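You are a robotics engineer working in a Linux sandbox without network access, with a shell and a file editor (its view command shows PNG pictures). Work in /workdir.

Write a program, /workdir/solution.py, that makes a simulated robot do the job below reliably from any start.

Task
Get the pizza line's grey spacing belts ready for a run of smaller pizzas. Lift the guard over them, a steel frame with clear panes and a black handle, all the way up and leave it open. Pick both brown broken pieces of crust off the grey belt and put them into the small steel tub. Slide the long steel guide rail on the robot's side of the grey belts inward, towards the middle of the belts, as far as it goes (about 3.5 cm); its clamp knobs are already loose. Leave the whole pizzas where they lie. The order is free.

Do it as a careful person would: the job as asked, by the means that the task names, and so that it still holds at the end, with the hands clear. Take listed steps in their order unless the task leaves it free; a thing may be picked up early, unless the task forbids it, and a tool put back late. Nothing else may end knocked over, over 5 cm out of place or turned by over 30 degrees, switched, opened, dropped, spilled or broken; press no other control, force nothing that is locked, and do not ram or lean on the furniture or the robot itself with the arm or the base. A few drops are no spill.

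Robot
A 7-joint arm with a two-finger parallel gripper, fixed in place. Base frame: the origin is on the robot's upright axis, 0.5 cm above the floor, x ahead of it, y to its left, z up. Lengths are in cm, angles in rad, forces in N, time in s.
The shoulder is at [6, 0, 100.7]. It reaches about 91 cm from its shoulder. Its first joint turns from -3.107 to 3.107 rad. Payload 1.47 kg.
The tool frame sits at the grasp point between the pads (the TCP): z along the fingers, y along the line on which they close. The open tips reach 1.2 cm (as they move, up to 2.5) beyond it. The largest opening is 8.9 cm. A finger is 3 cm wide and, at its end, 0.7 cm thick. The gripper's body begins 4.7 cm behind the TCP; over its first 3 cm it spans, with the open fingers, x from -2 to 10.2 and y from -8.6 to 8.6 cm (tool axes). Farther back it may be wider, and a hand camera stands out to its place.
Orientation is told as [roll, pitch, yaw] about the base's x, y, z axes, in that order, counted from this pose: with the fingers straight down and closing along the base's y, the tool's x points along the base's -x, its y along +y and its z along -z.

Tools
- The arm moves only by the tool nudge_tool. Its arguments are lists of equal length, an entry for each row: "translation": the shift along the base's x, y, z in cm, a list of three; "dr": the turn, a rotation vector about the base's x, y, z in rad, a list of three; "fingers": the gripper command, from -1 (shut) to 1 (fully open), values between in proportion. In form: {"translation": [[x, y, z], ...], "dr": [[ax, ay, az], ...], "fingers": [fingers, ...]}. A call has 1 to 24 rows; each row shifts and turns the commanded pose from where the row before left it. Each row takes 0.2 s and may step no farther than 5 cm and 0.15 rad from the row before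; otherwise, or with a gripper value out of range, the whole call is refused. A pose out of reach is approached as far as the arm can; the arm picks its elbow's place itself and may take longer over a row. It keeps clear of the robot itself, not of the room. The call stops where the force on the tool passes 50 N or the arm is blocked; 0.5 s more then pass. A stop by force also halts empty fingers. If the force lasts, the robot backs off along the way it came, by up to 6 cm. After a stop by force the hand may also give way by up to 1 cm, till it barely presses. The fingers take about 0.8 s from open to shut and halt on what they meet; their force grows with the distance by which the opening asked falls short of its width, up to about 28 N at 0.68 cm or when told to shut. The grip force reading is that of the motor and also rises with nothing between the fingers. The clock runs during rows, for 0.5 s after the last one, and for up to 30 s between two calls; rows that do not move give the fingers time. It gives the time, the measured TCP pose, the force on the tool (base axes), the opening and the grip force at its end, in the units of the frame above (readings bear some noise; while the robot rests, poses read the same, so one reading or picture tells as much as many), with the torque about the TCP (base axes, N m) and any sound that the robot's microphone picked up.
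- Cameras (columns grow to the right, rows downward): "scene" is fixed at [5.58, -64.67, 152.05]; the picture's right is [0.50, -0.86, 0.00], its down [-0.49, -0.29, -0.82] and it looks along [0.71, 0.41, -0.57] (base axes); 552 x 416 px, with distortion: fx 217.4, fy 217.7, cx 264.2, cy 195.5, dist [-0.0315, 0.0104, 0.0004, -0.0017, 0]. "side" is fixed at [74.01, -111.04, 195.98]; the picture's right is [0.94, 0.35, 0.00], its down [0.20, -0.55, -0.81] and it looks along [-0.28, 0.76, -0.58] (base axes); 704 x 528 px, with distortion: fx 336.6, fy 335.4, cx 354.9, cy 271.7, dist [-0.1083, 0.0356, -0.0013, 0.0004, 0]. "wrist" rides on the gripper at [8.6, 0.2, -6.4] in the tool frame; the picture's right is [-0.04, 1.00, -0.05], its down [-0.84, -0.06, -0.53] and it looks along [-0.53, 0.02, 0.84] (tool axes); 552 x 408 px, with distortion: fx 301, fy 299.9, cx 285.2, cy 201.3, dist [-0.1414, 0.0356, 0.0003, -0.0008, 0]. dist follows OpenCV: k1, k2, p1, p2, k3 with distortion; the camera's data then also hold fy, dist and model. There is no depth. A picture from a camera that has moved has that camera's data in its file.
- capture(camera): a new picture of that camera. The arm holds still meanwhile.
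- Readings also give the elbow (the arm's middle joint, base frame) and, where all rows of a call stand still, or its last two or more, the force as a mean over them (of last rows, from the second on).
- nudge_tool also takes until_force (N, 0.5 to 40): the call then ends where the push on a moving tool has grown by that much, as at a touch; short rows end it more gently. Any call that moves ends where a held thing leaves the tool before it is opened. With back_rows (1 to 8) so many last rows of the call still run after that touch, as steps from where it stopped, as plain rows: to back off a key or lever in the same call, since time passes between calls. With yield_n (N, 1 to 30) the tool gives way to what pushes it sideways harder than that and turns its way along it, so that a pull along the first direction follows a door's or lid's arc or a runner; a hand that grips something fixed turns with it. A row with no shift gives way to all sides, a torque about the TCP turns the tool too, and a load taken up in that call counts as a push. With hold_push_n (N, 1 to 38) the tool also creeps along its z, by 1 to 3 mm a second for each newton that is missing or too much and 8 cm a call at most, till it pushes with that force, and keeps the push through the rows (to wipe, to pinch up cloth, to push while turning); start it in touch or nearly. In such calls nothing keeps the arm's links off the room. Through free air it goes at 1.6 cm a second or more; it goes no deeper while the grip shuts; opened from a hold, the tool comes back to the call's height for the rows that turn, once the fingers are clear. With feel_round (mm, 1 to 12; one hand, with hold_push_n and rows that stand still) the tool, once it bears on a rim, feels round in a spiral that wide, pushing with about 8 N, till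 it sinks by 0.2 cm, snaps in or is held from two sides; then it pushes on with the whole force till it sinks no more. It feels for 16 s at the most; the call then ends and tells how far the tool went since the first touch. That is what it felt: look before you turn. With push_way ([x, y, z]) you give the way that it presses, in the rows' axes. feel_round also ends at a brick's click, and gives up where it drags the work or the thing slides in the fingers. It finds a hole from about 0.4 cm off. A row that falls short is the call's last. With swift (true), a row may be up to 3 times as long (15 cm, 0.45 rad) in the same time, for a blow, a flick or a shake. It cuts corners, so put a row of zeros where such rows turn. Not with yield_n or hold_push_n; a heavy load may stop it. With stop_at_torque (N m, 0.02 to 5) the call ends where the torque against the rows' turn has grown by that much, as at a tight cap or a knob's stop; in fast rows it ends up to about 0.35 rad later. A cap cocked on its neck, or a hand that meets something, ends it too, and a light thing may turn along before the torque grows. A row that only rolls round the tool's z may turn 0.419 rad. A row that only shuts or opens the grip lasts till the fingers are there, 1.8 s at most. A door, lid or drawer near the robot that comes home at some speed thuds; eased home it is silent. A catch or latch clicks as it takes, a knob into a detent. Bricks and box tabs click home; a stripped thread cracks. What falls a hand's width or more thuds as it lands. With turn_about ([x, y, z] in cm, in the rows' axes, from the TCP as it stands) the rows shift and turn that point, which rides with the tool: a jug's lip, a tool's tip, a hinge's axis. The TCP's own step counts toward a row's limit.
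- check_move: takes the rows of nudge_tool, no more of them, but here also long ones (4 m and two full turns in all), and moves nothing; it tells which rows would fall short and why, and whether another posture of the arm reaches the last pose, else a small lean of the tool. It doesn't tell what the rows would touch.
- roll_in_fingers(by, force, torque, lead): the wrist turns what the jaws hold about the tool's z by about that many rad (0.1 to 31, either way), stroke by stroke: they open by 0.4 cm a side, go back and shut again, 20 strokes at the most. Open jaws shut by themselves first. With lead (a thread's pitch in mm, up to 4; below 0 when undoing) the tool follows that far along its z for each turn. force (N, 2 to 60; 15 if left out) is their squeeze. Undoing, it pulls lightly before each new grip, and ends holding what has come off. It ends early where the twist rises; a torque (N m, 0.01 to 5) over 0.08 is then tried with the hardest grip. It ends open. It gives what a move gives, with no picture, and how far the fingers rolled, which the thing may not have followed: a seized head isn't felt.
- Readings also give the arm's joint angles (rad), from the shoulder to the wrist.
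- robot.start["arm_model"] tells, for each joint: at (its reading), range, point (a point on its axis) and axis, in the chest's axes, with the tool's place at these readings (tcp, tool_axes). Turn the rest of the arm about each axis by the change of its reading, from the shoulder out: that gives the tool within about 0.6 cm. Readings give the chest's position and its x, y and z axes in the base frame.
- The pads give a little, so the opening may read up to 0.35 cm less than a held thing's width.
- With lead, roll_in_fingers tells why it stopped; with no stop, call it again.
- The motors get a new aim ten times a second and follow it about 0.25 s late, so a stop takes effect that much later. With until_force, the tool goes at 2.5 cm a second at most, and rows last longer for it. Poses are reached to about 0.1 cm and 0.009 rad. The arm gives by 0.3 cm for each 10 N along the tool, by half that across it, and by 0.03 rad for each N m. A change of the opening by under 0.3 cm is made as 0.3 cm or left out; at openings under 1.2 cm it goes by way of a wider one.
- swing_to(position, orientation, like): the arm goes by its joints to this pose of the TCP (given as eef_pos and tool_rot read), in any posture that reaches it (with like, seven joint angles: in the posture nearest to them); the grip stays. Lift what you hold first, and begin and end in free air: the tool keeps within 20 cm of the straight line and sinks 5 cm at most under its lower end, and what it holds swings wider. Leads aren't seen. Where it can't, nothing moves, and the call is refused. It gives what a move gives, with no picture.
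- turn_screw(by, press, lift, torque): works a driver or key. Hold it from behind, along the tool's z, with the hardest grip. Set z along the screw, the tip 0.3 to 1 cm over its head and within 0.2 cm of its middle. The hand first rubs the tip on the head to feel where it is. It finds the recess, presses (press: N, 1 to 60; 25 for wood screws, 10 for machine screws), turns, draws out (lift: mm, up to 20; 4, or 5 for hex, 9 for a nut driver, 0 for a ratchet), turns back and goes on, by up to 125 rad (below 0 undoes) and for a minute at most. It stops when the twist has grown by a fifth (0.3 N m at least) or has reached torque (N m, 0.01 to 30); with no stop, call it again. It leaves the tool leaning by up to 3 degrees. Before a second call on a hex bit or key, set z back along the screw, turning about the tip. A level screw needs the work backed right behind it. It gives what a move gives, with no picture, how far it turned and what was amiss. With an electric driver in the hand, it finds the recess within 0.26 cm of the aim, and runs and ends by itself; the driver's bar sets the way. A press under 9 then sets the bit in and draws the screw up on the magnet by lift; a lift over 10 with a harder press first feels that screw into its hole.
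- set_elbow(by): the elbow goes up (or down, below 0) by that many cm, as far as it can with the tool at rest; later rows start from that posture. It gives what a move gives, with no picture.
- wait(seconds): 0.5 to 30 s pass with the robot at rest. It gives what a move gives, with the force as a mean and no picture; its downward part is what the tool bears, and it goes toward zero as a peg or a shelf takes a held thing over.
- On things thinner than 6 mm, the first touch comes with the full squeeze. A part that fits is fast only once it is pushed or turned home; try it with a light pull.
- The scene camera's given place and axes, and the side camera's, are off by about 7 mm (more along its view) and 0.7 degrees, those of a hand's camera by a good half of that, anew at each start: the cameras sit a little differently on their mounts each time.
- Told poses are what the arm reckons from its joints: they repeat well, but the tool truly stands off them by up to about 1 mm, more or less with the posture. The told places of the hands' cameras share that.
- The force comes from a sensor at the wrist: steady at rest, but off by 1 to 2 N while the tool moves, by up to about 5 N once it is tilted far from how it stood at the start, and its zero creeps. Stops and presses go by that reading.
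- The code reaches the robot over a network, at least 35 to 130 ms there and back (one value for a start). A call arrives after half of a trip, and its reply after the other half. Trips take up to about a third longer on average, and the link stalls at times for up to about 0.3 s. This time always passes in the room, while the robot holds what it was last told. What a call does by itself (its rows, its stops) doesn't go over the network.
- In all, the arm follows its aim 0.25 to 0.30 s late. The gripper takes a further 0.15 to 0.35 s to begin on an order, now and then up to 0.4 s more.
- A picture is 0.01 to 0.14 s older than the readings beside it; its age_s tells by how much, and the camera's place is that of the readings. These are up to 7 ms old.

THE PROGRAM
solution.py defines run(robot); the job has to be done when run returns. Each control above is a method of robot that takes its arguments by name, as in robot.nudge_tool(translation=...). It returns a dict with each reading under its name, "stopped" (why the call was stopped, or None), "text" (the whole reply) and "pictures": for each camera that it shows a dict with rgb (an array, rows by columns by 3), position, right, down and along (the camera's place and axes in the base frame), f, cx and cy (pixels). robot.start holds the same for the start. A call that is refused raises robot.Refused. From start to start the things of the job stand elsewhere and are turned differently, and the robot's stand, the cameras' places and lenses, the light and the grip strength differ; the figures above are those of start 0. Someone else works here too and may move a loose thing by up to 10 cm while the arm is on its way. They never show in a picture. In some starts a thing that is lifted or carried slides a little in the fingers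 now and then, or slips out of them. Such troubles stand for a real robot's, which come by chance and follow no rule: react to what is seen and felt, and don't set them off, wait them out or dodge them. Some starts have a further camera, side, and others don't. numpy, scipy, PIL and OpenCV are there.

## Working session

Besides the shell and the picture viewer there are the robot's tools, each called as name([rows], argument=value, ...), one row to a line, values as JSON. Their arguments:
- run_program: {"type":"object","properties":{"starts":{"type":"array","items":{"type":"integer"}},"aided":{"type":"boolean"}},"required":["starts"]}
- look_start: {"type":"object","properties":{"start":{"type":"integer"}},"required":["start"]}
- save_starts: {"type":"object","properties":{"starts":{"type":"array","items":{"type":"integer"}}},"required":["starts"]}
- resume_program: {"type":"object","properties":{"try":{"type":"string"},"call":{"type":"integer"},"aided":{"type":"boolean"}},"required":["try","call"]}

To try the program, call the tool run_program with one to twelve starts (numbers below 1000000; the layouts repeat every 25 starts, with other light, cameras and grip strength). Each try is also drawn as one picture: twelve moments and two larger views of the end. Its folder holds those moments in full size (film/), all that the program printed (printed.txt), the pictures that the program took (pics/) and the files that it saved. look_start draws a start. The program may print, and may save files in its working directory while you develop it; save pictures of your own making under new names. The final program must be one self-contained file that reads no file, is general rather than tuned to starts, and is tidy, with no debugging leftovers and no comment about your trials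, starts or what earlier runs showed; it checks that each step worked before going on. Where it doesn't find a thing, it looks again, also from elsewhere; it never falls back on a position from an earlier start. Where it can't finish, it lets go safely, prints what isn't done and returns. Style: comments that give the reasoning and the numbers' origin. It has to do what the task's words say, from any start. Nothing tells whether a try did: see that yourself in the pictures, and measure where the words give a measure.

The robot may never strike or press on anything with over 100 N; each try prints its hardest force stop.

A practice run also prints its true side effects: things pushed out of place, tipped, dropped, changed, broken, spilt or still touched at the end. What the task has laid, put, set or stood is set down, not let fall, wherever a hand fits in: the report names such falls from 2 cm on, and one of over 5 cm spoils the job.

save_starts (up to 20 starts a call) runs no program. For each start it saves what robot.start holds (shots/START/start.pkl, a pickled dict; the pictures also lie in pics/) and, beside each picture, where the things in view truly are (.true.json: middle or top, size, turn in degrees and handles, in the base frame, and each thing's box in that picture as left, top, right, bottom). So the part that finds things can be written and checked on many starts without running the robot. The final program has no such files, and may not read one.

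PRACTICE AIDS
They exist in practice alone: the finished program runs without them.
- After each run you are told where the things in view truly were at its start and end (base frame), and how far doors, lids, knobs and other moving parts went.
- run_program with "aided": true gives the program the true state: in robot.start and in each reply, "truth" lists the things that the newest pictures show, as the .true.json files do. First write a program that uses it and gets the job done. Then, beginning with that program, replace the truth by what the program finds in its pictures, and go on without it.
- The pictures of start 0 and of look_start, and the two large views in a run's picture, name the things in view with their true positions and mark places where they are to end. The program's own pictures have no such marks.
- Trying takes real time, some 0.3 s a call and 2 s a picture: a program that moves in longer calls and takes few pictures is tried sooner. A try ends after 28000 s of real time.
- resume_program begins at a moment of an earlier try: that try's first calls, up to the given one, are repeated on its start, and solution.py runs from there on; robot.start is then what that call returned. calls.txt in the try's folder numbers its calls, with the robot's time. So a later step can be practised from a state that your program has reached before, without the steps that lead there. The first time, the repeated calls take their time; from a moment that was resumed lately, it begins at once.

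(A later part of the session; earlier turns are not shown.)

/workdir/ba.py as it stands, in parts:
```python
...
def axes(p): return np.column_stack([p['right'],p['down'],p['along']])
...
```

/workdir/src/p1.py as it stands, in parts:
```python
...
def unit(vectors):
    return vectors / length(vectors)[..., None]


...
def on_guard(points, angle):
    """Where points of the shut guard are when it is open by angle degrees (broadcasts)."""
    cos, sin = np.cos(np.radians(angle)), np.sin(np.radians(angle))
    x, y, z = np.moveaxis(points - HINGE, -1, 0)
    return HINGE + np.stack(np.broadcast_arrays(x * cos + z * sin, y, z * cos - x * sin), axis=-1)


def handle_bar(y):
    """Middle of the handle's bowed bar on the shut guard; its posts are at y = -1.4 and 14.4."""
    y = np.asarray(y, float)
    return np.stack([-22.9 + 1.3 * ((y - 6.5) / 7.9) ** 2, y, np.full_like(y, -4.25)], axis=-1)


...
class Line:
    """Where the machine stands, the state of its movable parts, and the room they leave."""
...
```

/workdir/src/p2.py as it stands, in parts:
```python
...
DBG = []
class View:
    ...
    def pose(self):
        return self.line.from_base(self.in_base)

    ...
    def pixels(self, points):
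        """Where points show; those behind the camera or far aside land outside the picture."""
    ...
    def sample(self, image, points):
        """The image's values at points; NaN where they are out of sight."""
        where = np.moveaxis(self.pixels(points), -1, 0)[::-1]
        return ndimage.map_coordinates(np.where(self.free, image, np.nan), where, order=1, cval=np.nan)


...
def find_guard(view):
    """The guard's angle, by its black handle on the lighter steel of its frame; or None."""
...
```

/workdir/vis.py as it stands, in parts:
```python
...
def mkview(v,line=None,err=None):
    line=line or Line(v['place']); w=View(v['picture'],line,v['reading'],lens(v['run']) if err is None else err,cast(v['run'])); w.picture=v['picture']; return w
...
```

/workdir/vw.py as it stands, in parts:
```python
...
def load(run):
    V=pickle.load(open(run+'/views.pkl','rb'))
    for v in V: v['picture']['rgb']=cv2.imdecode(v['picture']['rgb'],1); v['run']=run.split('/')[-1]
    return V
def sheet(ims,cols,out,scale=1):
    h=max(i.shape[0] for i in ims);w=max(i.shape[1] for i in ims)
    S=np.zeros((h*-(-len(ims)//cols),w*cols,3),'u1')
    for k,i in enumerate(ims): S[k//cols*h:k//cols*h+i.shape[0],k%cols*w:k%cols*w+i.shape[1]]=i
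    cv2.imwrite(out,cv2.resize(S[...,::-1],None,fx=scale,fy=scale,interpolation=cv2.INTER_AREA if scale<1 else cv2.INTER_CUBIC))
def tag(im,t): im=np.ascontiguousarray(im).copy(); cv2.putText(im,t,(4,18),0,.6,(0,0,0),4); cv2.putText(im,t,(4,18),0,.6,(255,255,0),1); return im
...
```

```bash
cd /workdir && cat src/p1.py
```

```text
"""Get the pizza line ready: open the guard, clear the two crusts, slide the rail in.

The line is one rigid machine, so the program first finds where it stands and then works in
the line's own frame (cm):
    x  across the belts, away from the robot; 0 at the post that carries the guide rail
    y  along the belts, from the blue belt towards the guard; 0 at the same post
    z  up; 0 on the belts
The machine's and the hand's dimensions were measured by triangulation with the robot's cameras.
Whatever can stand differently (the machine, guard, rail, crusts, tub, pizzas) is looked for.
"""
import heapq
import itertools
import warnings
from collections import namedtuple

import cv2
import numpy as np
from scipy import ndimage
from scipy.optimize import least_squares
from scipy.spatial.transform import Rotation


class Trouble(Exception):
    """A step did not work; the message says what was seen or felt."""


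# ------------------------------------------------------------------------------------ geometry

Pose = namedtuple('Pose', 'at axes')        # TCP and the tool's axes as columns
X, Y, Z = np.eye(3)
FINGERS_DOWN = np.diag([-1.0, 1.0, -1.0])   # the tool's axes where tool_rot reads zero


def turn(vector):
    """Rotation matrix (or matrices) of a rotation vector."""
    return Rotation.from_rotvec(vector).as_matrix()


def turn_between(first, second):
    """Rotation vector (or vectors) that takes the first axes to the second."""
    return Rotation.from_matrix(second @ np.swapaxes(first, -1, -2)).as_rotvec()


def length(vectors):
    return np.linalg.norm(vectors, axis=-1)


def unit(vectors):
    return vectors / length(vectors)[..., None]


def bearing(vector):
    """Compass angle of a vector in degrees."""
    return np.degrees(np.arctan2(vector[1], vector[0]))


def level(heading):
    """Level unit vector at a compass angle in degrees."""
    return np.array([np.cos(np.radians(heading)), np.sin(np.radians(heading)), 0.0])


def aim(heading, tilt, roll=0.0):
    """Tool axes with the fingers tilted from straight down towards a heading (degrees).

    Without roll the fingers close along a level line and the hand camera is on top.
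    """
    return Rotation.from_euler('ZYZ', [heading, 180 - tilt, 180 + roll], degrees=True).as_matrix()


def subdivide(poses, step, angle):
    """The same path, first pose included, in straight steps of at most step cm and angle rad."""
    fine = [poses[0]]
    for first, second in zip(poses, poses[1:]):
        shift, spin = second.at - first.at, turn_between(first.axes, second.axes)
        count = int(max(length(shift) / step, length(spin) / angle)) + 1
        fine += [Pose(first.at + shift * part, turn(spin * part) @ first.axes)
                 for part in np.arange(1, count + 1) / count]
    return fine


def shifted(pose, shift):
    return Pose(pose.at + shift, pose.axes)


def tool_pose(reading):
    """The pose that a reading tells, in the base frame."""
    axes = Rotation.from_euler('xyz', reading['tool_rot']).as_matrix() @ FINGERS_DOWN
    return Pose(np.array(reading['eef_pos']), axes)


class Solid:
    """A box whose edges along one of its axes may be rounded, up to a full cylinder."""

    def __init__(self, xs, ys, zs, radius=0.0, along=2, origin=(0, 0, 0), axes=np.eye(3)):
        spans = np.array([xs, ys, zs], float)
        order = [(along + 1) % 3, (along + 2) % 3, along]
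        self.middle = origin + axes @ spans.mean(axis=1)
        self.half = (np.ptp(spans, axis=1) / 2)[order] - [radius, radius, 0]
        self.axes, self.radius = axes[:, order], radius

    def distance(self, points):
        """Signed distance of points from the surface, below zero inside."""
        def corner(a, b):
            return np.hypot(np.maximum(a, 0), np.maximum(b, 0)) + np.minimum(np.maximum(a, b), 0)
        out = np.abs((points - self.middle) @ self.axes) - self.half
        return corner(corner(out[..., 0], out[..., 1]) - self.radius, out[..., 2])


def nearest(parts, without, points, far):
    """Distance of points from named groups of solids; beyond far it does not matter."""
    middle = points.reshape(-1, 3).mean(axis=0)
    within = length(points - middle).max() + far
    distance = np.full(points.shape[:-1], far)
    for solid in (solid for name in parts if name not in without for solid in parts[name]):
        if solid.distance(middle) < within:
            distance = np.minimum(distance, solid.distance(points))
    return distance


# --------------------------------------------------------------------------------- the machine

BELT_HEIGHT = 90.0                          # over the base; the stand differs by about 1 cm
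HINGE = np.array([61.35, 0.0, 36.5])        # the guard turns about y through this point
GUARD_OPEN = 52.0                           # degrees from shut to its stop
RAIL_TRAVEL = 3.5                           # from the task
RAIL_TOP, RAIL_OUTER, RAIL_INNER = 4.6, -1.3, 2.1
RAIL_KINK, RAIL_FLARE = -9.5, 9.0           # before this y the rail flares out by 9 degrees
PIZZA_RADIUS, PIZZA_TOP = 14.0, 2.1
CRUST_TOP = 1.3
TUB_HALF, TUB_HEIGHT, TUB_CORNER = np.array([9.6, 8.45]), 7.7, 3.0   # outside of its rim
TUB_FLOOR = 0.5

FIXED_PARTS = {
    'belts': [Solid((-9, 48), (-150, 130), (-90, 0))],
    'frame': [
        Solid((-15, -9), (-38, 130), (-90, -6)),                # beam beside the grey belts
        Solid((-21, -12), (-6, 20), (-30, -14)),                # air knobs and their hoses
        Solid((-9, -5), (-150, -37.6), (0, 3.9)),               # white guides of the blue belt
        Solid((39, 70), (-150, -37.6), (0, 3.9)),
        Solid((-30.4, -8.4), (-150, -37.6), (-21, 9), 6, 1),    # covers beside the blue belt
        Solid((43, 66), (-150, -37.6), (-21, 9), 6, 1),
        Solid((35, 46), (-36, 130), (0, RAIL_TOP)),             # far guide rail
        Solid((58, 100), (-25, 130), (-90, 40)),                # control cabinet
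        Solid((-14.4, 48), (1.5, 3.3), (13.7, 15.5), 0.9, 0),   # cross rod and its upright
        Solid((-14.5, -12.3), (1.4, 3.6), (-10, 15.5), 1.1),
        Solid((17.6, 20.4), (0.8, 3.6), (10.8, 21), 1.4),       # clamp of the sensor rod
        Solid((18.1, 19.7), (-33.4, 45), (17.1, 18.7), 0.8, 1),  # sensor rod and its cable
        Solid((18.1, 19.7), (-27, 3), (18.4, 20.2), 0.8, 1),
        Solid((16.5, 22), (-29.3, -25.8), (9.5, 20)),           # laser eye on its plate
    ]}
GUARD_PARTS = {                                                 # as it stands when shut
    'guard': [
        Solid((-19, -15), (-6.8, 95), (-10.6, 22)),             # front
        Solid((0, 18.5), (-6.8, 95), (-9, 0), origin=(-19, 0, 22), axes=turn(-Y * np.pi / 4)),
        Solid((-6, 60), (-6.8, 95), (23, 35.5)),                # roof with its end plates
        Solid((-17, -8), (-7, 0), (-10, -5))],                  # tongue of the safety switch
    'handle': [Solid((-23.8, -19), (-2.7, 15.7), (-5.5, -3))]}


def on_guard(points, angle):
    """Where points of the shut guard are when it is open by angle degrees (broadcasts)."""
    cos, sin = np.cos(np.radians(angle)), np.sin(np.radians(angle))
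    x, y, z = np.moveaxis(points - HINGE, -1, 0)
    return HINGE + np.stack(np.broadcast_arrays(x * cos + z * sin, y, z * cos - x * sin), axis=-1)


def handle_bar(y):
    """Middle of the handle's bowed bar on the shut guard; its posts are at y = -1.4 and 14.4."""
    y = np.asarray(y, float)
    return np.stack([-22.9 + 1.3 * ((y - 6.5) / 7.9) ** 2, y, np.full_like(y, -4.25)], axis=-1)


Tub = namedtuple('Tub', 'at heading scale')
Crust = namedtuple('Crust', 'at heading length width')          # at: on the surface beneath it


class Line:
    """Where the machine stands, the state of its movable parts, and the room they leave."""

    def __init__(self, place):
        self.move_to(place)
        self.guard = (0.0, 15.0)            # the angles that it may stand at: shut or ajar
        self.doubt = 0.0                    # how far the place may be off
        self.rail = 0.0
        self.tub = None
        self.pizzas = []
        self.crusts = []                    # those that the hand is not going for

    def move_to(self, place):
        """place: the frame's origin (x, y, z) and its turn (rad) in the robot's base frame."""
        self.place = np.array(place, float)
        self.origin, self.axes = self.place[:3], turn(Z * self.place[3])

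    def from_base(self, pose):
        return Pose((pose.at - self.origin) @ self.axes, self.axes.T @ pose.axes)

    def to_base(self, pose):
        return Pose(self.origin + self.axes @ pose.at, self.axes @ pose.axes)

    def stand(self):
        base = self.from_base(Pose(np.zeros(3), np.eye(3)))
        on_base = dict(origin=base.at, axes=base.axes)
        return {'stand': [Solid((-13.5, -5.5), (12.5, 20.5), (70, 150), 4, **on_base),  # mast
                          Solid((-16, 2), (6, 27), (148, 162), **on_base),              # its head
                          Solid((-18, 24), (-20, 24), (0, 75), **on_base),              # plate
                          Solid((-1, 13), (-7, 7), (75, 88), 7, **on_base)]}            # arm's foot

    def parts(self):
        slid = X * self.rail
        parts = dict(
            FIXED_PARTS,
            rail=[Solid((RAIL_OUTER, RAIL_INNER), (RAIL_KINK, 100), (0, RAIL_TOP), origin=slid),
                  Solid((RAIL_OUTER, RAIL_INNER), (-26.2, 0), (0, RAIL_TOP),
                        origin=slid + Y * RAIL_KINK, axes=turn(-Z * np.radians(RAIL_FLARE)))],
            clamp=[Solid((-1, 1.2), (-1, 1.2), (0, 14), 1.1, origin=slid),
                   Solid((-2, 2.4), (-3.4, 5), (12.5, 19.5), origin=slid)],
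            pizza=[Solid((-PIZZA_RADIUS, PIZZA_RADIUS), (-PIZZA_RADIUS, PIZZA_RADIUS),
                         (0, PIZZA_TOP), PIZZA_RADIUS, origin=middle) for middle in self.pizzas],
            crust=[Solid((-c.length / 2, c.length / 2), (-c.width / 2, c.width / 2), (0, CRUST_TOP),
                         origin=c.at, axes=turn(Z * np.radians(c.heading))) for c in self.crusts])
        if self.tub is None:                # until it is seen it may be anywhere on the blue belt
            parts['tub'] = [Solid((-7, 41), (-110, -48), (0, 8.2))]
        else:                               # four walls, as thick as the rim and the draft
            (a, b), top = TUB_HALF * self.tub.scale, (0, TUB_HEIGHT * self.tub.scale)
            on_tub = dict(origin=self.tub.at, axes=turn(Z * np.radians(self.tub.heading)))
            parts['tub'] = [wall for s in (-1, 1) for wall in (
                Solid((s * (a - 1.8), s * a), (-b, b), top, **on_tub),
                Solid((-a, a), (s * (b - 1.8), s * b), top, **on_tub))]
        return parts

    def distance(self, points, without=(), guard=None):
        """Distance of points from the nearest part; guard may give one angle for each point."""
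        angles = np.linspace(*self.guard, 1 + int(np.ptp(self.guard) / 4))
        far = 10.0 + self.doubt             # the thickest link's radius and ample clearance
        machine = [nearest(self.parts(), without, points, far)]
        machine += [nearest(GUARD_PARTS, without, on_guard(points, -angle), far)
                    for angle in (angles if guard is None else [guard])]
        return np.minimum(np.min(machine, axis=0) - self.doubt,
                          nearest(self.stand(), (), points, far))


# ---------------------------------------------------------------------------- the arm and hand

WIDEST = 8.9
FINGER_HALF = 1.5                           # half a finger's width


def tip_reach(opening):
    """How far the tips stand beyond the TCP: the linkage draws them back as it opens."""
    return np.interp(opening, [0, 2.7, 4.9, 7, WIDEST], [2.5, 2.45, 2.25, 1.85, 1.2])


def lowest_corner(axes, opening):
    """From the TCP to the middle between the lowest corners of the fingers."""
    return axes @ [-FINGER_HALF, 0, tip_reach(opening)]


def hand_balls(opening):
    """The fingers and the rest of the hand as balls: rows of x, y, z, radius in tool axes."""
    pad, tip, both = opening / 2, tip_reach(opening), (-1, 1)
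    fingers = [(x, s * (pad + 0.35), z, 0.4) for x in (-1.2, 0, 1.2) for s in both
               for z in (tip - 0.3, 0.5)]
    fingers += [(x, s * (pad + 0.6), -1.2, 0.7) for x in (-0.9, 0.9) for s in both]
    body = [(0, s * (pad + 1.8), -3.0, 1.4) for s in both]                          # linkage
    body += [(0, s * (0.8 * pad + 4.1), -4.9, 1.1) for s in both]
    body += [(0, y, -6.6, 2.3) for y in (-3.2, 0, 3.2)]                             # housing
    body += [(0, s * y, z, r) for s in both for y, z, r in ((2.5, -9.3, 2.9), (1.6, -12, 3.4))]
    body += [(0, 0, z, 3.9) for z in np.arange(-26, -13, 2)]                        # wrist
    body += [(0, -4.4, -16, 1.3)]                                                   # plug
    body += [(-5.1, s, z, 0.8) for s in both for z in (-9, -11.3)]                  # back block
    body += [(x, s * 0.9, z, 0.5) for s in both                                     # camera
             for x, z in ((9.45, -7.15), (10.3, -8.6), (8.65, -9.55), (7.8, -8.1))]
    body += [(9.05, 0, -8.35, 1.3)]
    body += [(3.6 + 0.85 * k, 0, -12.2 + 0.55 * k, 0.65) for k in range(6)]         # its strut
    return np.array(fingers), np.array(body)


class Arm:
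    """Kinematics from robot.start['arm_model'], for many postures at once."""

    def __init__(self, start, line):
        model, chest = start['arm_model'], np.array(start['chest position'])
        self.line = line
        self.rest = np.array(model['at'])
        self.points = np.array(model['point']) + chest
        self.axes = unit(np.array(model['axis']))
        self.tool = Pose(np.array(model['tcp']) + chest,
                         Rotation.from_matrix(np.array(model['tool_axes']).T).as_matrix())
        # Stay off the joints' ends, and do not fold the elbow or the wrist onto the arm itself.
        self.low, self.high = np.array(model['range']).T + [[0.08], [-0.08]]
        self.high[3], self.low[5], self.high[5] = 2.85, -1.2, 2.5

    def forward(self, joints):
        """TCPs, tool axes, and a point on and the direction of each joint's axis."""
        base = self.line.from_base(Pose(np.zeros(3), np.eye(3)))
        shift, spin = np.tile(base.at, (len(joints), 1)), np.tile(base.axes, (len(joints), 1, 1))
        points, axes = [], []
        for point, axis, change in zip(self.points, self.axes, (joints - self.rest).T):
            points.append(shift + spin @ point)
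            axes.append(spin @ axis)
            spin = spin @ turn(np.outer(change, axis))
            shift = points[-1] - spin @ point
        return (shift + spin @ self.tool.at, spin @ self.tool.axes,
                np.stack(points, axis=1), np.stack(axes, axis=1))

    def shoulder(self):
        return (self.points[1] - self.line.origin) @ self.line.axes

    def spare_reach(self, pose):
        """The wrist is 24.7 cm behind the TCP, 7.6 aside, and 64.9 from the shoulder at most."""
        back = pose.axes.T @ (pose.at - self.shoulder()) - 24.7 * Z
        return 64.9 - np.hypot(back[2], length(back[:2]) - 7.6)

    def strain(self, joints):
        """How far postures are from plain ones: twisted, leaning far back or tightly folded."""
        return (0.15 * np.abs(joints[..., [2, 4]]).sum(axis=-1)
                + 3 * np.maximum(-0.7 - joints[..., 1], 0) + 3 * np.maximum(joints[..., 3] - 2.5, 0))

    def slopes(self, joints):
        """TCPs, tool axes, and how each joint shifts and turns the tool; 30 cm count as 1 rad."""
        at, tool, points, axes = self.forward(joints)
        return at, tool, np.concatenate([np.cross(axes, at[:, None] - points) / 30, axes], axis=2)

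    def agility(self, joints):
        """Zero in a singular posture, where the joints leap and the tool leaves its path."""
        return np.linalg.svd(self.slopes(joints)[2], compute_uv=False)[:, -1]

    def solve(self, joints, pose, rounds):
        """Step postures to a pose by least joint motion, as the robot does along its rows."""
        for done in range(rounds + 1):
            at, tool, slope = self.slopes(joints)
            error = np.hstack([(pose.at - at) / 30, turn_between(tool, pose.axes)])
            if done == rounds or length(error).max() < 5e-4:
                return joints, length(error) < 3e-3
            damped = slope.transpose(0, 2, 1) @ slope + 3e-4 * np.eye(6)
            step = (slope @ np.linalg.solve(damped, error[..., None]))[..., 0]
            step /= np.maximum(1, np.abs(step).max(axis=1, keepdims=True) / 0.4)
            joints = np.clip(joints + step, self.low, self.high)

    def postures(self, pose, now):
        """Different postures that reach a pose, with the elbow swung to either side."""
        ahead = np.radians(bearing(self.line.to_base(pose).at - self.points[1]))
        seeds = [now] + [[ahead - 0.6 * swing, lean, swing, 1.5, twist, 0.8, roll - twist]
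                         for swing in np.linspace(-1.5, 1.5, 9) for lean in (-0.4, 0.6)
                         for twist in (-1.5, 0, 1.5) for roll in (-1.5, 1.5)]
        joints, reached = self.solve(np.clip(seeds, self.low, self.high), pose, 30)
        joints = joints[reached]
        return joints[np.sort(np.unique(np.round(joints / 0.2), axis=0, return_index=True)[1])]

    def trace(self, joints, poses):
        """The joint paths (posture, step, joint) of those postures that can follow the poses."""
        paths = joints[:, None]
        for pose in poses[1:]:
            if not len(paths):
                break
            joints, reached = self.solve(paths[:, -1], pose, 8)
            smooth = np.abs(joints - paths[:, -1]).max(axis=1) < 0.45
            paths = np.concatenate([paths, joints[:, None]], axis=1)[reached & smooth]
        return paths

    def link_balls(self, joints):
        """The links from the upper arm to the wrist as balls: middles and radii."""
        _, _, points, axes = self.forward(joints)
        shoulder, elbow, wrist = points[:, 1], points[:, 3], points[:, 4]
        upper, elbow_pin, fore, wrist_pin = (axes[:, k] for k in (2, 3, 4, 5))
        heel = wrist - 27 * fore
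        rods = [(shoulder + 14 * upper, shoulder + 20 * upper, 6.0, 2),
                (elbow + elbow_pin, elbow - 7 * elbow_pin, 5.2, 3),
                (heel - 7 * elbow_pin, heel, 5.2, 3),
                (heel + 4 * fore, wrist - 15 * fore, 5.0, 3),
                (wrist - 11 * fore - 3.5 * wrist_pin, wrist - 5.5 * wrist_pin, 4.3, 4),
                (wrist - 2.5 * wrist_pin, wrist, 4.2, 2)]
        middles = [a + (b - a) * part for a, b, _, count in rods
                   for part in np.linspace(0, 1, count)]
        return np.stack(middles, axis=1), np.array([r for *_, r, n in rods for _ in range(n)])


NO_LOAD = np.zeros((0, 4))
Plan = namedtuple('Plan', 'room agility joints')    # the least on the way; where to begin
Way = namedtuple('Way', 'cost poses opening')   # cost: its drawbacks, on the scale of 1 / clearance


class Hand:
    """Moves the robot in the line's frame, on ways that are checked against the machine."""

    def __init__(self, robot, line):
        self.robot, self.line = robot, line
        self.arm = Arm(robot.start, line)
        self.reading = robot.start
        self.aimed = line.to_base(self.pose)        # the pose and the opening last commanded
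        self.asked = min(self.opening, WIDEST)
        self.load = NO_LOAD                 # what the fingers hold, as balls in tool axes
        self.trail = []                     # poses passed since the last swing
        self.refused = []                   # postures that the robot would not swing to
        self.random = np.random.default_rng(0)

    @property
    def pose(self):
        return self.line.from_base(tool_pose(self.reading))

    @property
    def joints(self):
        return np.array(self.reading['joint angles'])

    @property
    def opening(self):
        return self.reading['gripper_width']

    @property
    def force(self):
        return np.array(self.reading['wrist_force']) @ self.line.axes

    def hand_room(self, poses, opening, touching=(), guard=None):
        """The hand's clearance at each pose; the fingers may touch the parts that are named."""
        at, axes = np.array([p.at for p in poses]), np.array([p.axes for p in poses])
        guard = None if guard is None else np.asarray(guard)[:, None]
        fingers, body = hand_balls(opening)
        rooms = []
        for balls, without in ((np.vstack([fingers, self.load]), touching), (body, ())):
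            middles = at[:, None] + balls[:, :3] @ axes.transpose(0, 2, 1)
            rooms.append((self.line.distance(middles, without, guard) - balls[:, 3]).min(axis=1))
        return np.minimum(*rooms)

    def arm_room(self, paths, guard=None):
        """The links' clearance at each step of joint paths (path, step, joint)."""
        middles, radii = self.arm.link_balls(paths.reshape(-1, 7))
        middles = middles.reshape(*paths.shape[:2], -1, 3)
        guard = None if guard is None else np.asarray(guard)[:, None]
        room = (self.line.distance(middles, guard=guard) - radii).min(axis=2)
        return np.min([room] + [10 * (length(paths - bad) - 0.2) for bad in self.refused], axis=0)

    def plan(self, poses, guard=None, from_here=False):
        """The best posture in which to begin a path of close-set poses, or None."""
        first = self.joints[None] if from_here else self.arm.postures(poses[0], self.joints)
        paths = self.arm.trace(first, poses)
        if not len(paths):
            return None
        room = self.arm_room(paths, guard).min(axis=1)
        agility = self.arm.agility(paths.reshape(-1, 7)).reshape(len(paths), -1).min(axis=1)
        slack = np.minimum(paths - self.arm.low, self.arm.high - paths).min(axis=(1, 2))
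        # Clearance and agility count up to a point; then come free joints, a plain posture and a
        # short way.
        merit = (np.minimum(room, 3.5) + 30 * np.minimum(agility, 0.15) + 4 * np.minimum(slack, 0.2)
                 - self.arm.strain(paths).mean(axis=1) - 0.15 * length(paths[:, 0] - self.joints))
        usable = (room > 0.3) & (agility > 0.06)
        best = np.argmax(np.where(usable, merit, -np.inf))
        return Plan(room[best], agility[best], paths[best, 0]) if usable[best] else None

    def choose(self, ways, touching=(), from_here=False):
        """The way with the least cost and risk that the arm can follow, and its plan."""
        spare = [min(map(self.arm.spare_reach, way.poses[from_here:])) for way in ways]
        queue = [(way.cost + 0.5 / spare[k], k, None)
                 for k, way in enumerate(ways) if spare[k] > 0.3]
        heapq.heapify(queue)
        tries = 60                          # of the arm's postures, which take the most time
        while queue and tries:              # a way is rated only while it could still be the best
            cost, k, known = heapq.heappop(queue)
            if isinstance(known, Plan):
                return ways[k], known
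            if known is None:
                poses = subdivide(ways[k].poses, 1.0, 0.06)
                room = np.minimum(self.hand_room(poses, ways[k].opening, touching), 3)
                if room.min() > (min(0.1, room[0] - 0.05) if from_here else 0.1):
                    risk = 1 / np.maximum(room, 0.1) - 1 / 3
                    heapq.heappush(queue, (cost + risk.max() + risk.mean(), k, poses))
            else:
                tries -= 1
                plan = self.plan(known, from_here=from_here)
                if plan:
                    risk = max(0, 2 / plan.room - 2 / 3) + max(0, 0.3 / plan.agility - 2)
                    heapq.heappush(queue, (cost + risk, k, plan))
        planned = [entry for entry in queue if isinstance(entry[2], Plan)]
        return (ways[min(planned)[1]], min(planned)[2]) if planned else (None, None)

    def room(self, postures):
        """For each posture, the clearance of the hand, of the links, and of the hand to the arm."""
        at, axes, points, _ = self.arm.forward(postures)
        return np.c_[self.hand_room(list(map(Pose, at, axes)), self.opening),
                     self.arm_room(postures[None])[0], length(at - points[:, 1]) - 19]

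    def route(self, goal):
        """Postures to swing through: random ways grow from both ends until two of them meet."""
        ends = np.array([self.joints, goal])
        end_room = self.room(ends)
        if end_room[1].min() < 0:
            raise Trouble('no room for the arm there')

        def is_clear(first, second):        # 3 cm off everything; less only near a cramped end
            path = np.linspace(first, second, int(np.abs(second - first).max() / 0.05) + 2)
            nearness = np.maximum(1 - length(path[:, None] - ends) / 1.2, 0)
            lack = (nearness[..., None] * np.maximum(3.3 - end_room, 0)).max(axis=1)
            return (self.room(path) > 3 - lack).all()

        trees = [[[end]] for end in ends]
        way = list(ends) if is_clear(*ends) else None
        for attempt in range(1000):
            if way:
                break
            mine, other = trees[attempt % 2], trees[1 - attempt % 2]
            target = ends[0] + (goal - ends[0]) * self.random.random()
            target = np.clip(target + self.random.normal(0, 0.6, 7), self.arm.low, self.arm.high)
            stem = min(mine, key=lambda w: length(w[-1] - target))
            tip = stem[-1] + (target - stem[-1]) / max(1, length(target - stem[-1]) / 0.4)
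            if is_clear(stem[-1], tip):
                mine.append(stem + [tip])
                rest = min(other, key=lambda w: length(w[-1] - tip))
                if is_clear(tip, rest[-1]):
                    way = (mine[-1] + rest[::-1])[::-1 if attempt % 2 else 1]
        if not way:
            raise Trouble('no clear way for the arm')
        corners, k = [], 0
        while k < len(way) - 1:             # leave out every corner that is not needed
            k = next(n for n in range(len(way) - 1, k, -1) if n == k + 1 or is_clear(way[k], way[n]))
            corners.append(way[k])
        return corners

    def swing(self, goal):
        """Take up a posture, in hops so short that the robot goes straight by its joints."""
        for _ in range(3):
            corners = [self.joints, *self.route(goal)]
            hops = [hop for a, b in zip(corners, corners[1:])
                    for hop in np.linspace(a, b, int(np.abs(b - a).max() / 0.7) + 2)[1:]]
            if all(map(self.hop, hops)):
                return
        raise Trouble('the robot refuses to swing there')

    def hop(self, joints):
        at, axes, _, _ = self.arm.forward(joints[None])
        pose = self.line.to_base(Pose(at[0], axes[0]))
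        with warnings.catch_warnings():     # at a gimbal lock any of the answers will do
            warnings.simplefilter('ignore')
            angles = Rotation.from_matrix(pose.axes @ FINGERS_DOWN).as_euler('xyz')
        try:
            self.reading = self.robot.swing_to(position=pose.at.tolist(),
                                               orientation=angles.tolist(), like=joints.tolist())
        except self.robot.Refused:
            self.refused.append(joints)
            return False
        if self.reading['stopped']:
            self.aimed = self.line.to_base(self.pose)
            raise Trouble(f'a swing was stopped: {self.reading["stopped"]}')
        self.aimed, self.trail = pose, [self.pose]
        return True

    def follow(self, poses, step=2.5, **options):
        """Run along straight lines through the poses; gives why it stopped early, or None."""
        fine = subdivide([self.aimed, *map(self.line.to_base, poses)], step, step * 0.04)
        for begin in range(0, len(fine) - 1, 24):
            rows = list(zip(fine[begin:], fine[begin + 1:begin + 25]))
            self.reading = self.robot.nudge_tool(
                translation=[(b.at - a.at).tolist() for a, b in rows],
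                dr=[turn_between(a.axes, b.axes).tolist() for a, b in rows],
                fingers=[2 * self.asked / WIDEST - 1] * len(rows), **options)
            self.aimed = rows[-1][1]
            if self.reading['stopped'] or length(self.aimed.at - self.reading['eef_pos']) > 2:
                self.aimed = self.line.to_base(self.pose)
                return self.reading['stopped'] or 'the arm fell short'
        self.trail += poses
        return None

    def move(self, poses, step=2.5, **options):
        """Like follow, where nothing should be met."""
        stopped = self.follow(poses, step, **options)
        if stopped:
            raise Trouble(f'a move was stopped: {stopped}')

    def go(self, pose):
        """Bring the tool to a pose in free air; False if that is cramped or awkward to reach."""
        if self.arm.spare_reach(pose) < 1 or self.hand_room([pose], self.opening)[0] < 3:
            return False
        plan = self.plan([pose])
        if plan is None or plan.room < 3 or self.arm.strain(plan.joints) > 0.4:
            return False
        self.swing(plan.joints)
        return True

    def grip(self, opening):
        if abs(opening - self.asked) > 0.3:         # the gripper makes no smaller change
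            self.asked = opening
            self.reading = self.robot.nudge_tool(translation=[[0, 0, 0]], dr=[[0, 0, 0]],
                                                 fingers=[2 * opening / WIDEST - 1])
```

```bash
cd /workdir && cat src/devhook.py src/x_slip.py mk.sh t18.py data.py vw.py; ls runs | tail -30
```

```text
# ---- development only
import pickle, time, traceback
np.set_printoptions(precision=2,suppress=True,linewidth=220)
def true_place(T):
    g=[t for t in T if t['name']=='guard lid'][0]
    r=[t for t in T if 'guide rail' in t['name']][0]
    P=np.array(g['pivot']); ax=np.array(r['axis']); ax/=np.linalg.norm(ax)
    H=np.array(r['handles'][0])-ax*r['now']
    d=P-H
    return np.array([H[0],H[1],(H[2]+P[2]-28.0)/2-8.5,np.arctan2(d[1],d[0])-np.radians(35.84)])
def true_crusts(T,L):
    out=[]
    for t in T:
        if 'crust' in t['name']:
            c=(np.array(t['centre'])-L.origin)@L.axes
            if 'corners' in t:
                K=(np.array(t['corners'])-L.origin)@L.axes
                (_,_),(a,b),h=cv2.minAreaRect(K[:,:2].astype('f4'))
                if a<b: a,b,h=b,a,h+90
            else: a,b,h=5,3,0
            out.append(Crust(np.array([c[0],c[1],PIZZA_TOP if c[2]>1.9 else 0]),(h+90)%180-90,a,b))
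    return out
SPY=[None]; LABEL=['']
def log(*a):
    if SPY[0]: print('     ',*a,file=SPY[0].out,flush=True)
    if a[0] in('TROUBLE','nearer','SWING with load'): print(*a)
    if a[0]=='felt' and min(length(a[-1].at-[12.1,-10.9,0]),length(a[-1].at-[23,-12.8,0]))>1.3: print('picked at',a[-1].at)
class Spy:
    def __init__(s,robot):
        s.r=robot; s.start=robot.start; s.Refused=robot.Refused; s.truth=robot.start.get('truth'); s.n=0
        s.L=Line(true_place(s.truth)) if s.truth else None
        s.out=open('spy.txt','w'); s.last=None; s.pics=[]; s.reading={k:v for k,v in s.start.items() if k not in('pictures','truth','text')}
    def get(s,n): return [t for t in s.truth if n in t['name']]
    def m(s,p): return (np.array(p)-s.L.origin)@s.L.axes
    def __getattr__(s,name):
        def call(**kw):
            try: r=getattr(s.r,name)(**kw)
            except s.r.Refused as e:
                print('   REFUSED',name,e,np.array(kw.get('like',0)),file=s.out,flush=True); print('REFUSED',name,np.array(kw.get('like',0))); raise
            s.n+=1
            t='%d %s %s'%(s.n,name,{k:v for k,v in kw.items() if k not in('translation','dr','fingers','like','position','orientation')} or '')
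            if 'eef_pos' in r:
                p=s.m(r['eef_pos']) if s.L else np.array(r['eef_pos']); F=np.array(r['wrist_force'])@(s.L.axes if s.L else np.eye(3))
                t+=' t%.0f p%s F%s w%.2f g%.0f q%s'%(r['t'],p,F.round(1),r['gripper_width'],r['grip_force'],np.array(r['joint angles']))
                if 'like' in kw and abs(np.array(kw['like'])-r['joint angles']).max()>.25: t+=' UNLIKE %s'%np.array(kw['like'])
                if r['stopped']: t+=' STOP '+r['stopped'][:90]
                for k in r:
                    if 'sound' in k or 'hear' in k: t+=' SOUND %s'%r[k]
            if r.get('truth'):
                names={x['name'] for x in r['truth']}
                s.truth=r['truth']+[x for x in s.truth if x['name'] not in names]
                st=str([x['now'] if 'now' in x else s.m(x['centre']).round(1).tolist() for n in ('guard','guide rail','crust','tub') for x in s.get(n)])
                if st!=s.last: t+='\n      TRUTH '+st; s.last=st
            if name=='capture':
                fs=[f.name for f in traceback.extract_stack()]
                LABEL[0]=[l for f,l in (('find_line','survey'),('see_guard','guard'),('see_crusts','crusts'),('see_tub','tubcheck'),('approach','close'),('pick','held'),('put_in_tub','overtub'),('call','other')) if f in fs][0]
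                t+=' '+LABEL[0]+' cpu%.0f'%time.process_time()
                P=dict(r['pictures'][kw['camera']]); P['rgb']=cv2.imencode('.png',P['rgb'])[1]
                s.pics.append(dict(label=LABEL[0],camera=kw['camera'],n=s.n,picture=P,truth=s.truth,seen=r.get('truth'),place=s.L.place if s.L else None,reading=s.reading,used=JOB[0].line.place.copy()))
                pickle.dump(s.pics,open('views.pkl','wb'))
            elif 'eef_pos' in r: s.reading={k:v for k,v in r.items() if k not in('pictures','truth','text')}
            print(t,file=s.out,flush=True)
            return r
        return call

JOB=[None]
if 'Job' in globals():
    _run=run; _init=Job.__init__
    def _i(self,robot): JOB[0]=self; _init(self,robot)
    Job.__init__=_i
    def run(robot):
        SPY[0]=Spy(robot); _run(SPY[0]); print('cpu',round(time.process_time()),'t',SPY[0].reading['t'],'calls',SPY[0].n)
        if SPY[0].L: print('place error',SPY[0].m(JOB[0].line.origin),round(np.degrees((JOB[0].line.place[3]-SPY[0].L.place[3]+np.pi)%(2*np.pi)-np.pi),2))

# forced losses of the crust on its way (development)
RNG=[None]; DROPS=[0]; USE_TRUTH=False; YS=(-27,-46); MAXD=2
_carry=Job.carry
def carry(self,goal,posture):
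    hand=self.hand
    if RNG[0] is None: RNG[0]=np.random.default_rng(int(np.asarray(self.robot.start['pictures']['scene']['rgb']).sum()))
    if DROPS[0]<=self.in_tub and DROPS[0]<MAXD:
        way,_=hand.choose(carry_ways(hand.pose,goal,hand.opening),from_here=True)
        if way:
            DROPS[0]+=1
            y=RNG[0].uniform(YS[1],YS[0]); P=subdivide(way.poses,2,.08); k=int(np.argmin([abs(p.at[1]-y) for p in P])); k=max(1,min(k,len(P)-2))
            hand.move(P[1:k+1],step=2.0); a=hand.asked; hand.grip(a+2.5); hand.move(P[k+1:],step=2.0); hand.grip(a); print('forced drop at',P[k].at); return
    _carry(self,goal,posture)
Job.carry=carry
_fc=find_crusts
def find_crusts(view,*a):
    c=_fc(view,*a)
    if USE_TRUTH:
        T=[t for t in true_crusts(SPY[0].truth,view.line) if t.at[2]>0 and length((t.at-view.line.tub.at)[:2])>9]
        c=[k for k in c if all(length((k.at-t.at)[:2])>4 for t in T)]+T
    return c
cat src/p1.py src/p2.py src/p3.py src/devhook.py $1 > solution.py; python3 -m py_compile solution.py
from vis import *
what=sys.argv[1]
for r in (sys.argv[2:] or RUNS):
    V=load(r); S=[v for v in V if v['label']=='survey']; tp=S[0]['place']; TL=Line(tp)
    p=find_place([mkview(v) for v in S],True); L=Line(p); print(r[5:],perr(p,tp),perr(p,tp,(-23,4,-4)),np.array(DBG[-1]))
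    m=lambda P:(np.array(P)-L.origin)@L.axes
    for v in V:
        w=mkview(v,L); t0=time.time(); DBG.clear()
        if what=='guard' and v['label']=='guard':
            a=find_guard(w); print('    ',get(v,'guard')[0]['now'],a and round(a,2),np.array(DBG[-1]),round(time.time()-t0,2))
        if what=='tub' and v['label'] in('survey','overtub','tubcheck','crusts'):
            if v['label']=='crusts' and v['n']>40: continue
            t=find_tub(w); T=get(v,'tub')[0]
            if t: print('    ',v['label'],np.r_[(t.at-m(T['centre']))[:2],(t.heading-T['yaw']+np.degrees(p[3])+90)%180-90,t.scale-T['size'][0]/19.2,DBG[-1],time.time()-t0])
        if what=='pizza' and v['label'] in('survey','crusts') and v['n']<40:
            P=find_pizzas(w,[]); print('    ',v['label'],*[np.r_[q.at[:2],q.radius] for q in P],np.array(DBG),round(time.time()-t0,2))
# crust views with the line state that the program had, and the true crusts in the program's frame
from vis import *
import os,copy
def samples(runs,labels=('crusts','close')):
    for run in runs:
        V=load(run); cache='tmp/c_%s.pkl'%run.split('/')[-1]
        if not os.path.exists(cache):
            line=Line(V[-1]['used']); S=[]
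            for v in V:
                w=mkview(v,line)
                if v['label'] in('survey','tubcheck'): line.tub=find_tub(w) or line.tub
                if v['label'] in('survey','crusts'): line.pizzas=find_pizzas(w,line.pizzas)
                S.append((tuple(line.tub) if line.tub else None,list(line.pizzas)))
            pickle.dump((S,lens(V[0]['run'])),open(cache,'wb'))
        S,LE[V[0]['run']]=pickle.load(open(cache,'rb'))
        for v,(t,p) in zip(V,S):
            if v['label'] in labels:
                line=Line(V[-1]['used']); line.guard=(52,52); line.tub=t and Tub(*t); line.pizzas=p
                T=[c for c,t in zip(true_crusts(v['truth'],line),get(v,'crust')) if length((c.at-line.tub.at)[:2])>9 and t['centre'][2]>80]
                yield v,mkview(v,line),T
import pickle,sys,cv2,numpy as np,glob
def load(run):
    V=pickle.load(open(run+'/views.pkl','rb'))
    for v in V: v['picture']['rgb']=cv2.imdecode(v['picture']['rgb'],1); v['run']=run.split('/')[-1]
    return V
def sheet(ims,cols,out,scale=1):
    h=max(i.shape[0] for i in ims);w=max(i.shape[1] for i in ims)
    S=np.zeros((h*-(-len(ims)//cols),w*cols,3),'u1')
    for k,i in enumerate(ims): S[k//cols*h:k//cols*h+i.shape[0],k%cols*w:k%cols*w+i.shape[1]]=i
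    cv2.imwrite(out,cv2.resize(S[...,::-1],None,fx=scale,fy=scale,interpolation=cv2.INTER_AREA if scale<1 else cv2.INTER_CUBIC))
def tag(im,t): im=np.ascontiguousarray(im).copy(); cv2.putText(im,t,(4,18),0,.6,(0,0,0),4); cv2.putText(im,t,(4,18),0,.6,(255,255,0),1); return im
if __name__=='__main__':
    labels=sys.argv[1].split(','); n=int(sys.argv[2]); cols=int(sys.argv[3]); ims=[]
    for r in sys.argv[4:]:
        ims+=[tag(v['picture']['rgb'],'%s %s %d'%(v['run'],v['label'],v['n'])) for v in load(r) if labels==['all'] or v['label'] in labels][:n]
    sheet(ims,cols,'tmp/z.png',min(1,3/cols))
018_start205
018_start207
018_start208
018_start209
018_start210
018_start211
018_start214
018_start215
018_start216
018_start217
018_start220
018_start221
019_start301
019_start302
019_start313
019_start322
019_start323
019_start324
020_start400
020_start403
020_start404
020_start406
020_start407
020_start411
020_start412
020_start413
020_start415
020_start419
020_start421
020_start424
```

```bash
cd /workdir && cat vis.py; cat > t40.py <<'EOF'
from vis import *
for r in sys.argv[1:]:
    V=load(r); L=Line(V[-1]['used']); print(r,L.place)
    for v in V:
        if v['label']=='guard':
            w=mkview(v,L); DBG.clear(); a=find_guard(w); print('   ',v['n'],a and round(a,2),np.array(DBG[-1]),w.pose.at,w.pose.axes[:,2])
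EOF
OMP_NUM_THREADS=1 python3 t40.py runs/020_start419; grep -n "REFUSED\|TROUBLE" runs/020_start419/spy.txt | cut -c1-260
```

```text
from dev import start,things
import types,glob,json
from vw import *
exec(''.join(open('src/%s.py'%n).read() for n in ('p1','p2','devhook')))
RUNS=sorted(r for r in glob.glob('runs/*') if r>='runs/013' and glob.glob(r+'/views.pkl'))
LE={}
def lens(run):
    if run not in LE:
        V=load('runs/'+run); c=[v for v in V if v['reading']['gripper_width']>4.5 and v['camera']=='wrist']
        E=[find_lens_error(View(v['picture'],Line([0,0,0,0]),v['reading'])) for v in c[:1]]
        s=int(run.split('start')[1])
        if s<25: d=start(s); E=[find_lens_error(View(d['pictures']['wrist'],Line([0,0,0,0]),d))]
        LE[run]=E[0]
    return LE[run]
def mkview(v,line=None,err=None):
    line=line or Line(v['place']); w=View(v['picture'],line,v['reading'],lens(v['run']) if err is None else err,cast(v['run'])); w.picture=v['picture']; return w
def perr(p,true,at=(10,-20,0)):
    A,B=Line(p),Line(true); return np.r_[(A.origin+A.axes@at-B.origin)@B.axes-at,np.degrees((p[3]-true[3]+np.pi)%(2*np.pi)-np.pi)]
def get(v,n): return [t for t in v['truth'] if n in t['name']]
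def show(view,mask=None,col=(255,0,255)):
    im=view.picture['rgb'].copy()
    e=view.free.astype(bool)^ndimage.binary_erosion(view.free); im[e]=(0,255,0)
    if mask is not None: im[mask]=col
    return im
CA={}
def cast(run):
    if run not in CA: CA[run]=View([v for v in load('runs/'+run) if v['label']=='survey'][-1]['picture'],None).cast
    return CA[run]
runs/020_start419 [ 54.08 -12.25  89.88   5.55]
    19 None [-0.47 -0.03 -0.54] [-41.4   20.08  10.43] [ 0.62 -0.7  -0.34]
    21 0.23 [-0.23  0.31 -0.37] [-43.39  13.65  16.49] [ 0.68 -0.46 -0.57]
    23 None [-1.47 -0.25 -0.39] [-37.91  19.23  16.5 ] [ 0.48 -0.67 -0.57]
    26 None [-0.67  0.01 -0.26] [-54.86  13.25  29.53] [ 0.89 -0.44 -0.12]
    28 None [-0.77 -0.06 -0.43] [-49.36  20.57  29.56] [ 0.68 -0.72 -0.12]
    31 None [ 0.43  0.05 -0.26] [-52.93  13.3   36.38] [ 0.81 -0.45 -0.37]
    34 None [-0.43 -0.05 -0.51] [-41.49  20.14  10.39] [ 0.62 -0.7  -0.34]
    36 None [-0.3   0.21 -0.45] [-43.45  13.59  16.5 ] [ 0.68 -0.46 -0.57]
    38 None [-1.47 -0.33 -0.14] [-37.95  19.23  16.41] [ 0.48 -0.67 -0.56]
    41 None [-0.4  -0.03 -0.39] [-54.91  13.19  29.59] [ 0.89 -0.45 -0.12]
    43 None [-0.2  -0.1  -0.42] [-49.26  20.55  29.56] [ 0.68 -0.72 -0.12]
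    46 None [-0.83  0.09 -0.21] [-52.99  13.3   36.36] [ 0.81 -0.45 -0.37]
    51 None [ 1.23 -0.75 -1.07] [-40.26  20.11  65.76] [ 0.63 -0.71  0.31]
    54 None [ 1.47 -0.52 -0.58] [-42.07  13.61  59.64] [ 0.7  -0.46  0.54]
    56 None [-1.53 -0.86 -1.13] [-36.64  19.25  59.6 ] [ 0.5  -0.67  0.54]
    61 None [-0.47 -0.05 -0.48] [-41.58  20.17  10.39] [ 0.63 -0.7  -0.34]
    63 None [-0.23  0.22 -0.27] [-43.39  13.66  16.39] [ 0.69 -0.46 -0.56]
    65 None [-1.47 -0.25 -0.45] [-37.9   19.17  16.47] [ 0.48 -0.67 -0.57]
    68 None [-0.63  0.01 -0.21] [-54.92  13.17  29.62] [ 0.89 -0.44 -0.12]
    70 None [-0.1  -0.13 -0.44] [-49.32  20.61  29.57] [ 0.68 -0.72 -0.12]
    73 None [-0.97 -0.07 -0.16] [-52.95  13.31  36.37] [ 0.81 -0.45 -0.38]
    77 None [ 1.33 -0.78 -1.03] [-40.4   20.28  65.61] [ 0.63 -0.71  0.31]
    80 None [ 1.6  -0.53 -0.54] [-42.11  13.63  59.66] [ 0.7  -0.46  0.54]
    82 None [-1.63 -0.84 -1.19] [-36.64  19.21  59.63] [ 0.5  -0.67  0.54]
    164 None [-0.4  -0.06 -0.64] [-41.49  20.07  10.39] [ 0.62 -0.7  -0.34]
    166 None [-0.2   0.27 -0.35] [-43.38  13.62  16.42] [ 0.68 -0.46 -0.56]
    168 None [-1.4  -0.26 -0.18] [-37.89  19.22  16.42] [ 0.48 -0.67 -0.57]
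    171 None [-0.53  0.04 -0.32] [-54.92  13.15  29.52] [ 0.89 -0.44 -0.12]
    173 None [-0.27 -0.02 -0.45] [-49.35  20.52  29.59] [ 0.68 -0.72 -0.12]
    176 None [ 1.3  -0.04 -0.23] [-52.98  13.33  36.37] [ 0.81 -0.45 -0.37]
    180 None [ 1.1  -0.93 -1.07] [-40.27  20.15  65.63] [ 0.63 -0.71  0.31]
    183 None [ 1.83 -0.51 -0.61] [-42.08  13.68  59.66] [ 0.7  -0.46  0.54]
    185 None [-1.57 -0.88 -1.24] [-36.65  19.23  59.64] [ 0.5  -0.67  0.54]
    190 None [-0.4  -0.07 -0.5 ] [-41.59  20.08  10.42] [ 0.63 -0.7  -0.34]
    192 None [-0.13  0.22 -0.29] [-43.32  13.64  16.48] [ 0.68 -0.46 -0.57]
    194 None [-0.4  -0.34 -0.09] [-37.9   19.2   16.38] [ 0.48 -0.67 -0.57]
    197 None [-0.37 -0.03 -0.14] [-54.89  13.21  29.55] [ 0.89 -0.44 -0.12]
    199 None [-0.57 -0.03 -0.46] [-49.35  20.58  29.52] [ 0.68 -0.72 -0.12]
    202 None [ 0.6   0.08 -0.2 ] [-53.    13.34  36.44] [ 0.81 -0.45 -0.38]
    206 None [ 1.   -0.86 -1.04] [-40.24  20.22  65.78] [ 0.63 -0.71  0.31]
    209 None [ 1.4  -0.54 -0.6 ] [-42.09  13.63  59.64] [ 0.7  -0.46  0.54]
    211 None [-1.9  -0.9  -1.16] [-36.65  19.22  59.67] [ 0.51 -0.67  0.54]
33:   REFUSED swing_to it found no way there; nothing moved [ 1.78 -0.33 -0.02  2.34 -1.84  2.48  0.09]
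34:      TROUBLE no room for the arm there
59:      TROUBLE the guard's handle is not to be seen
86:      TROUBLE the guard's handle is not to be seen
199:      TROUBLE the guard's handle is not to be seen
226:      TROUBLE the guard's handle is not to be seen
```

```bash
cd /workdir && cat > t41.py <<'EOF'
from vis import *
def pts():
    ends = handle_bar([-1.4, 14.4])
    black = [(*point, off) for point in handle_bar(np.linspace(-2, 15, 12)) for off in (-0.5, 0, 0.3)]
    black += [(*end + X * foot, off) for end in ends for foot in (0, 1.1, 2.2) for off in (-0.6, 0, 0.4)]
    steel = [(*point, off) for point in handle_bar(np.linspace(2, 11, 8)) for off in (-2, -1.25, 1.25, 2)]
    steel += [(*end + 1.3 * X + Y * side * beyond, off) for side, end in zip((-1, 1), ends)
              for beyond in (2.8, 3.6) for off in (-0.8, 0, 0.8)]
    return np.array(black+steel),len(black)
P,nb=pts(); ims=[]
V=load('runs/020_start419'); L=Line(V[-1]['used'])
for v in V:
    if v['n'] in (19,21,23,26,28,31):
        w=mkview(v,L)
        m=on_guard(P[:,:3],0.)-0.3*Y; a=unit(np.cross(m-w.pose.at,Y)); px=w.pixels(m+a*P[:,3:])
        c=px.mean(0).astype(int); x0=max(0,c[0]-70); y0=max(0,min(c[1]-110,408-220)); x0=min(x0,552-140)
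        im=(255*(v['picture']['rgb'][y0:y0+220,x0:x0+140]/255.)**0.6).astype('u1'); im=cv2.resize(im,None,fx=3,fy=3,interpolation=cv2.INTER_CUBIC)
        for k,p in enumerate(px): cv2.circle(im,tuple(np.int32((p-[x0,y0]+.5)*3)),1,(255,0,0) if k<nb else (0,255,0),-1)
        ims.append(tag(im,str(v['n'])))
        l=np.exp(w.sample(w.light,m+a*P[:,3:]))-10
        print(v['n'],np.nanpercentile(l[:nb],(10,50,85)),np.nanpercentile(l[nb:],(10,30,50,90)))
sheet(ims,3,'tmp/z.png')
EOF
OMP_NUM_THREADS=1 python3 t41.py; sed -n 18,36p runs/020_start419/spy.txt | cut -c1-200
```

```text
19 [19.27 35.   61.16] [ 50.3   57.28  65.42 102.8 ]
21 [15.65 33.09 46.36] [51.75 63.4  68.58 91.5 ]
23 [22.58 42.7  59.81] [ 46.21  52.27  60.85 107.7 ]
26 [19.31 36.86 53.8 ] [46.91 62.03 67.42 90.4 ]
28 [22.56 40.52 55.79] [ 31.88  55.2   65.64 116.57]
31 [25.82 41.58 59.92] [47.43 64.07 70.02 96.13]
18 swing_to  t32 p[32.11 20.72 98.29] F[ 0.9  1.4 -1.5] w0.00 g22 q[ 0.98  0.06  0.3   2.25 -0.84  1.8   0.96]
19 capture {'camera': 'wrist'} guard cpu5
20 swing_to  t35 p[ 29.17  16.82 102.72] F[ 0.7  2.  -1.1] w0.00 g22 q[ 1.29 -0.59  0.01  2.58 -0.81  1.58  0.55]
21 capture {'camera': 'wrist'} guard cpu5
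22 swing_to  t37 p[ 33.63  18.52 102.69] F[ 0.3  1.3 -1.8] w0.00 g23 q[ 1.16 -0.24 -0.03  2.28 -0.74  1.66  0.7 ]
23 capture {'camera': 'wrist'} guard cpu6
24 swing_to  t38 p[ 28.36  21.46 110.36] F[ 1.1  2.3 -1.4] w0.00 g23 q[ 1.63 -0.23 -0.14  2.21 -0.92  2.02  0.67]
25 swing_to  t40 p[ 21.31  23.46 118.94] F[ 2.2  2.7 -1.1] w0.00 g23 q[ 2.14 -0.21 -0.3   2.14 -1.09  2.38  0.64]
26 capture {'camera': 'wrist'} guard cpu6
27 swing_to  t41 p[ 26.71  26.14 119.04] F[ 1.7  2.3 -1.9] w0.00 g23 q[ 2.36  0.15 -0.91  1.82 -1.    2.3   0.55]
28 capture {'camera': 'wrist'} guard cpu6
29 swing_to  t43 p[ 25.83  25.41 119.32] F[ 1.2  2.3 -1.6] w0.00 g23 q[ 2.   -0.08 -0.41  1.88 -1.    2.29  0.49]
30 swing_to  t44 p[ 22.46  22.45 123.99] F[ 1.2  2.4 -1.2] w0.00 g22 q[ 1.7  -0.32  0.02  1.94 -1.    2.27  0.43]
31 capture {'camera': 'wrist'} guard cpu6
32 swing_to  t46 p[ 25.03  21.28 129.13] F[ 2.3  3.  -1.3] w0.00 g22 q[ 1.65 -0.32  0.07  2.13 -1.4   2.35  0.25]
   REFUSED swing_to it found no way there; nothing moved [ 1.78 -0.33 -0.02  2.34 -1.84  2.48  0.09]
      TROUBLE no room for the arm there
33 swing_to  t48 p[32.11 20.87 98.22] F[ 1.  2. -2.] w0.00 g22 q[ 1.26  0.06  0.01  2.24 -0.83  1.79  0.95]
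34 capture {'camera': 'wrist'} guard cpu7
```

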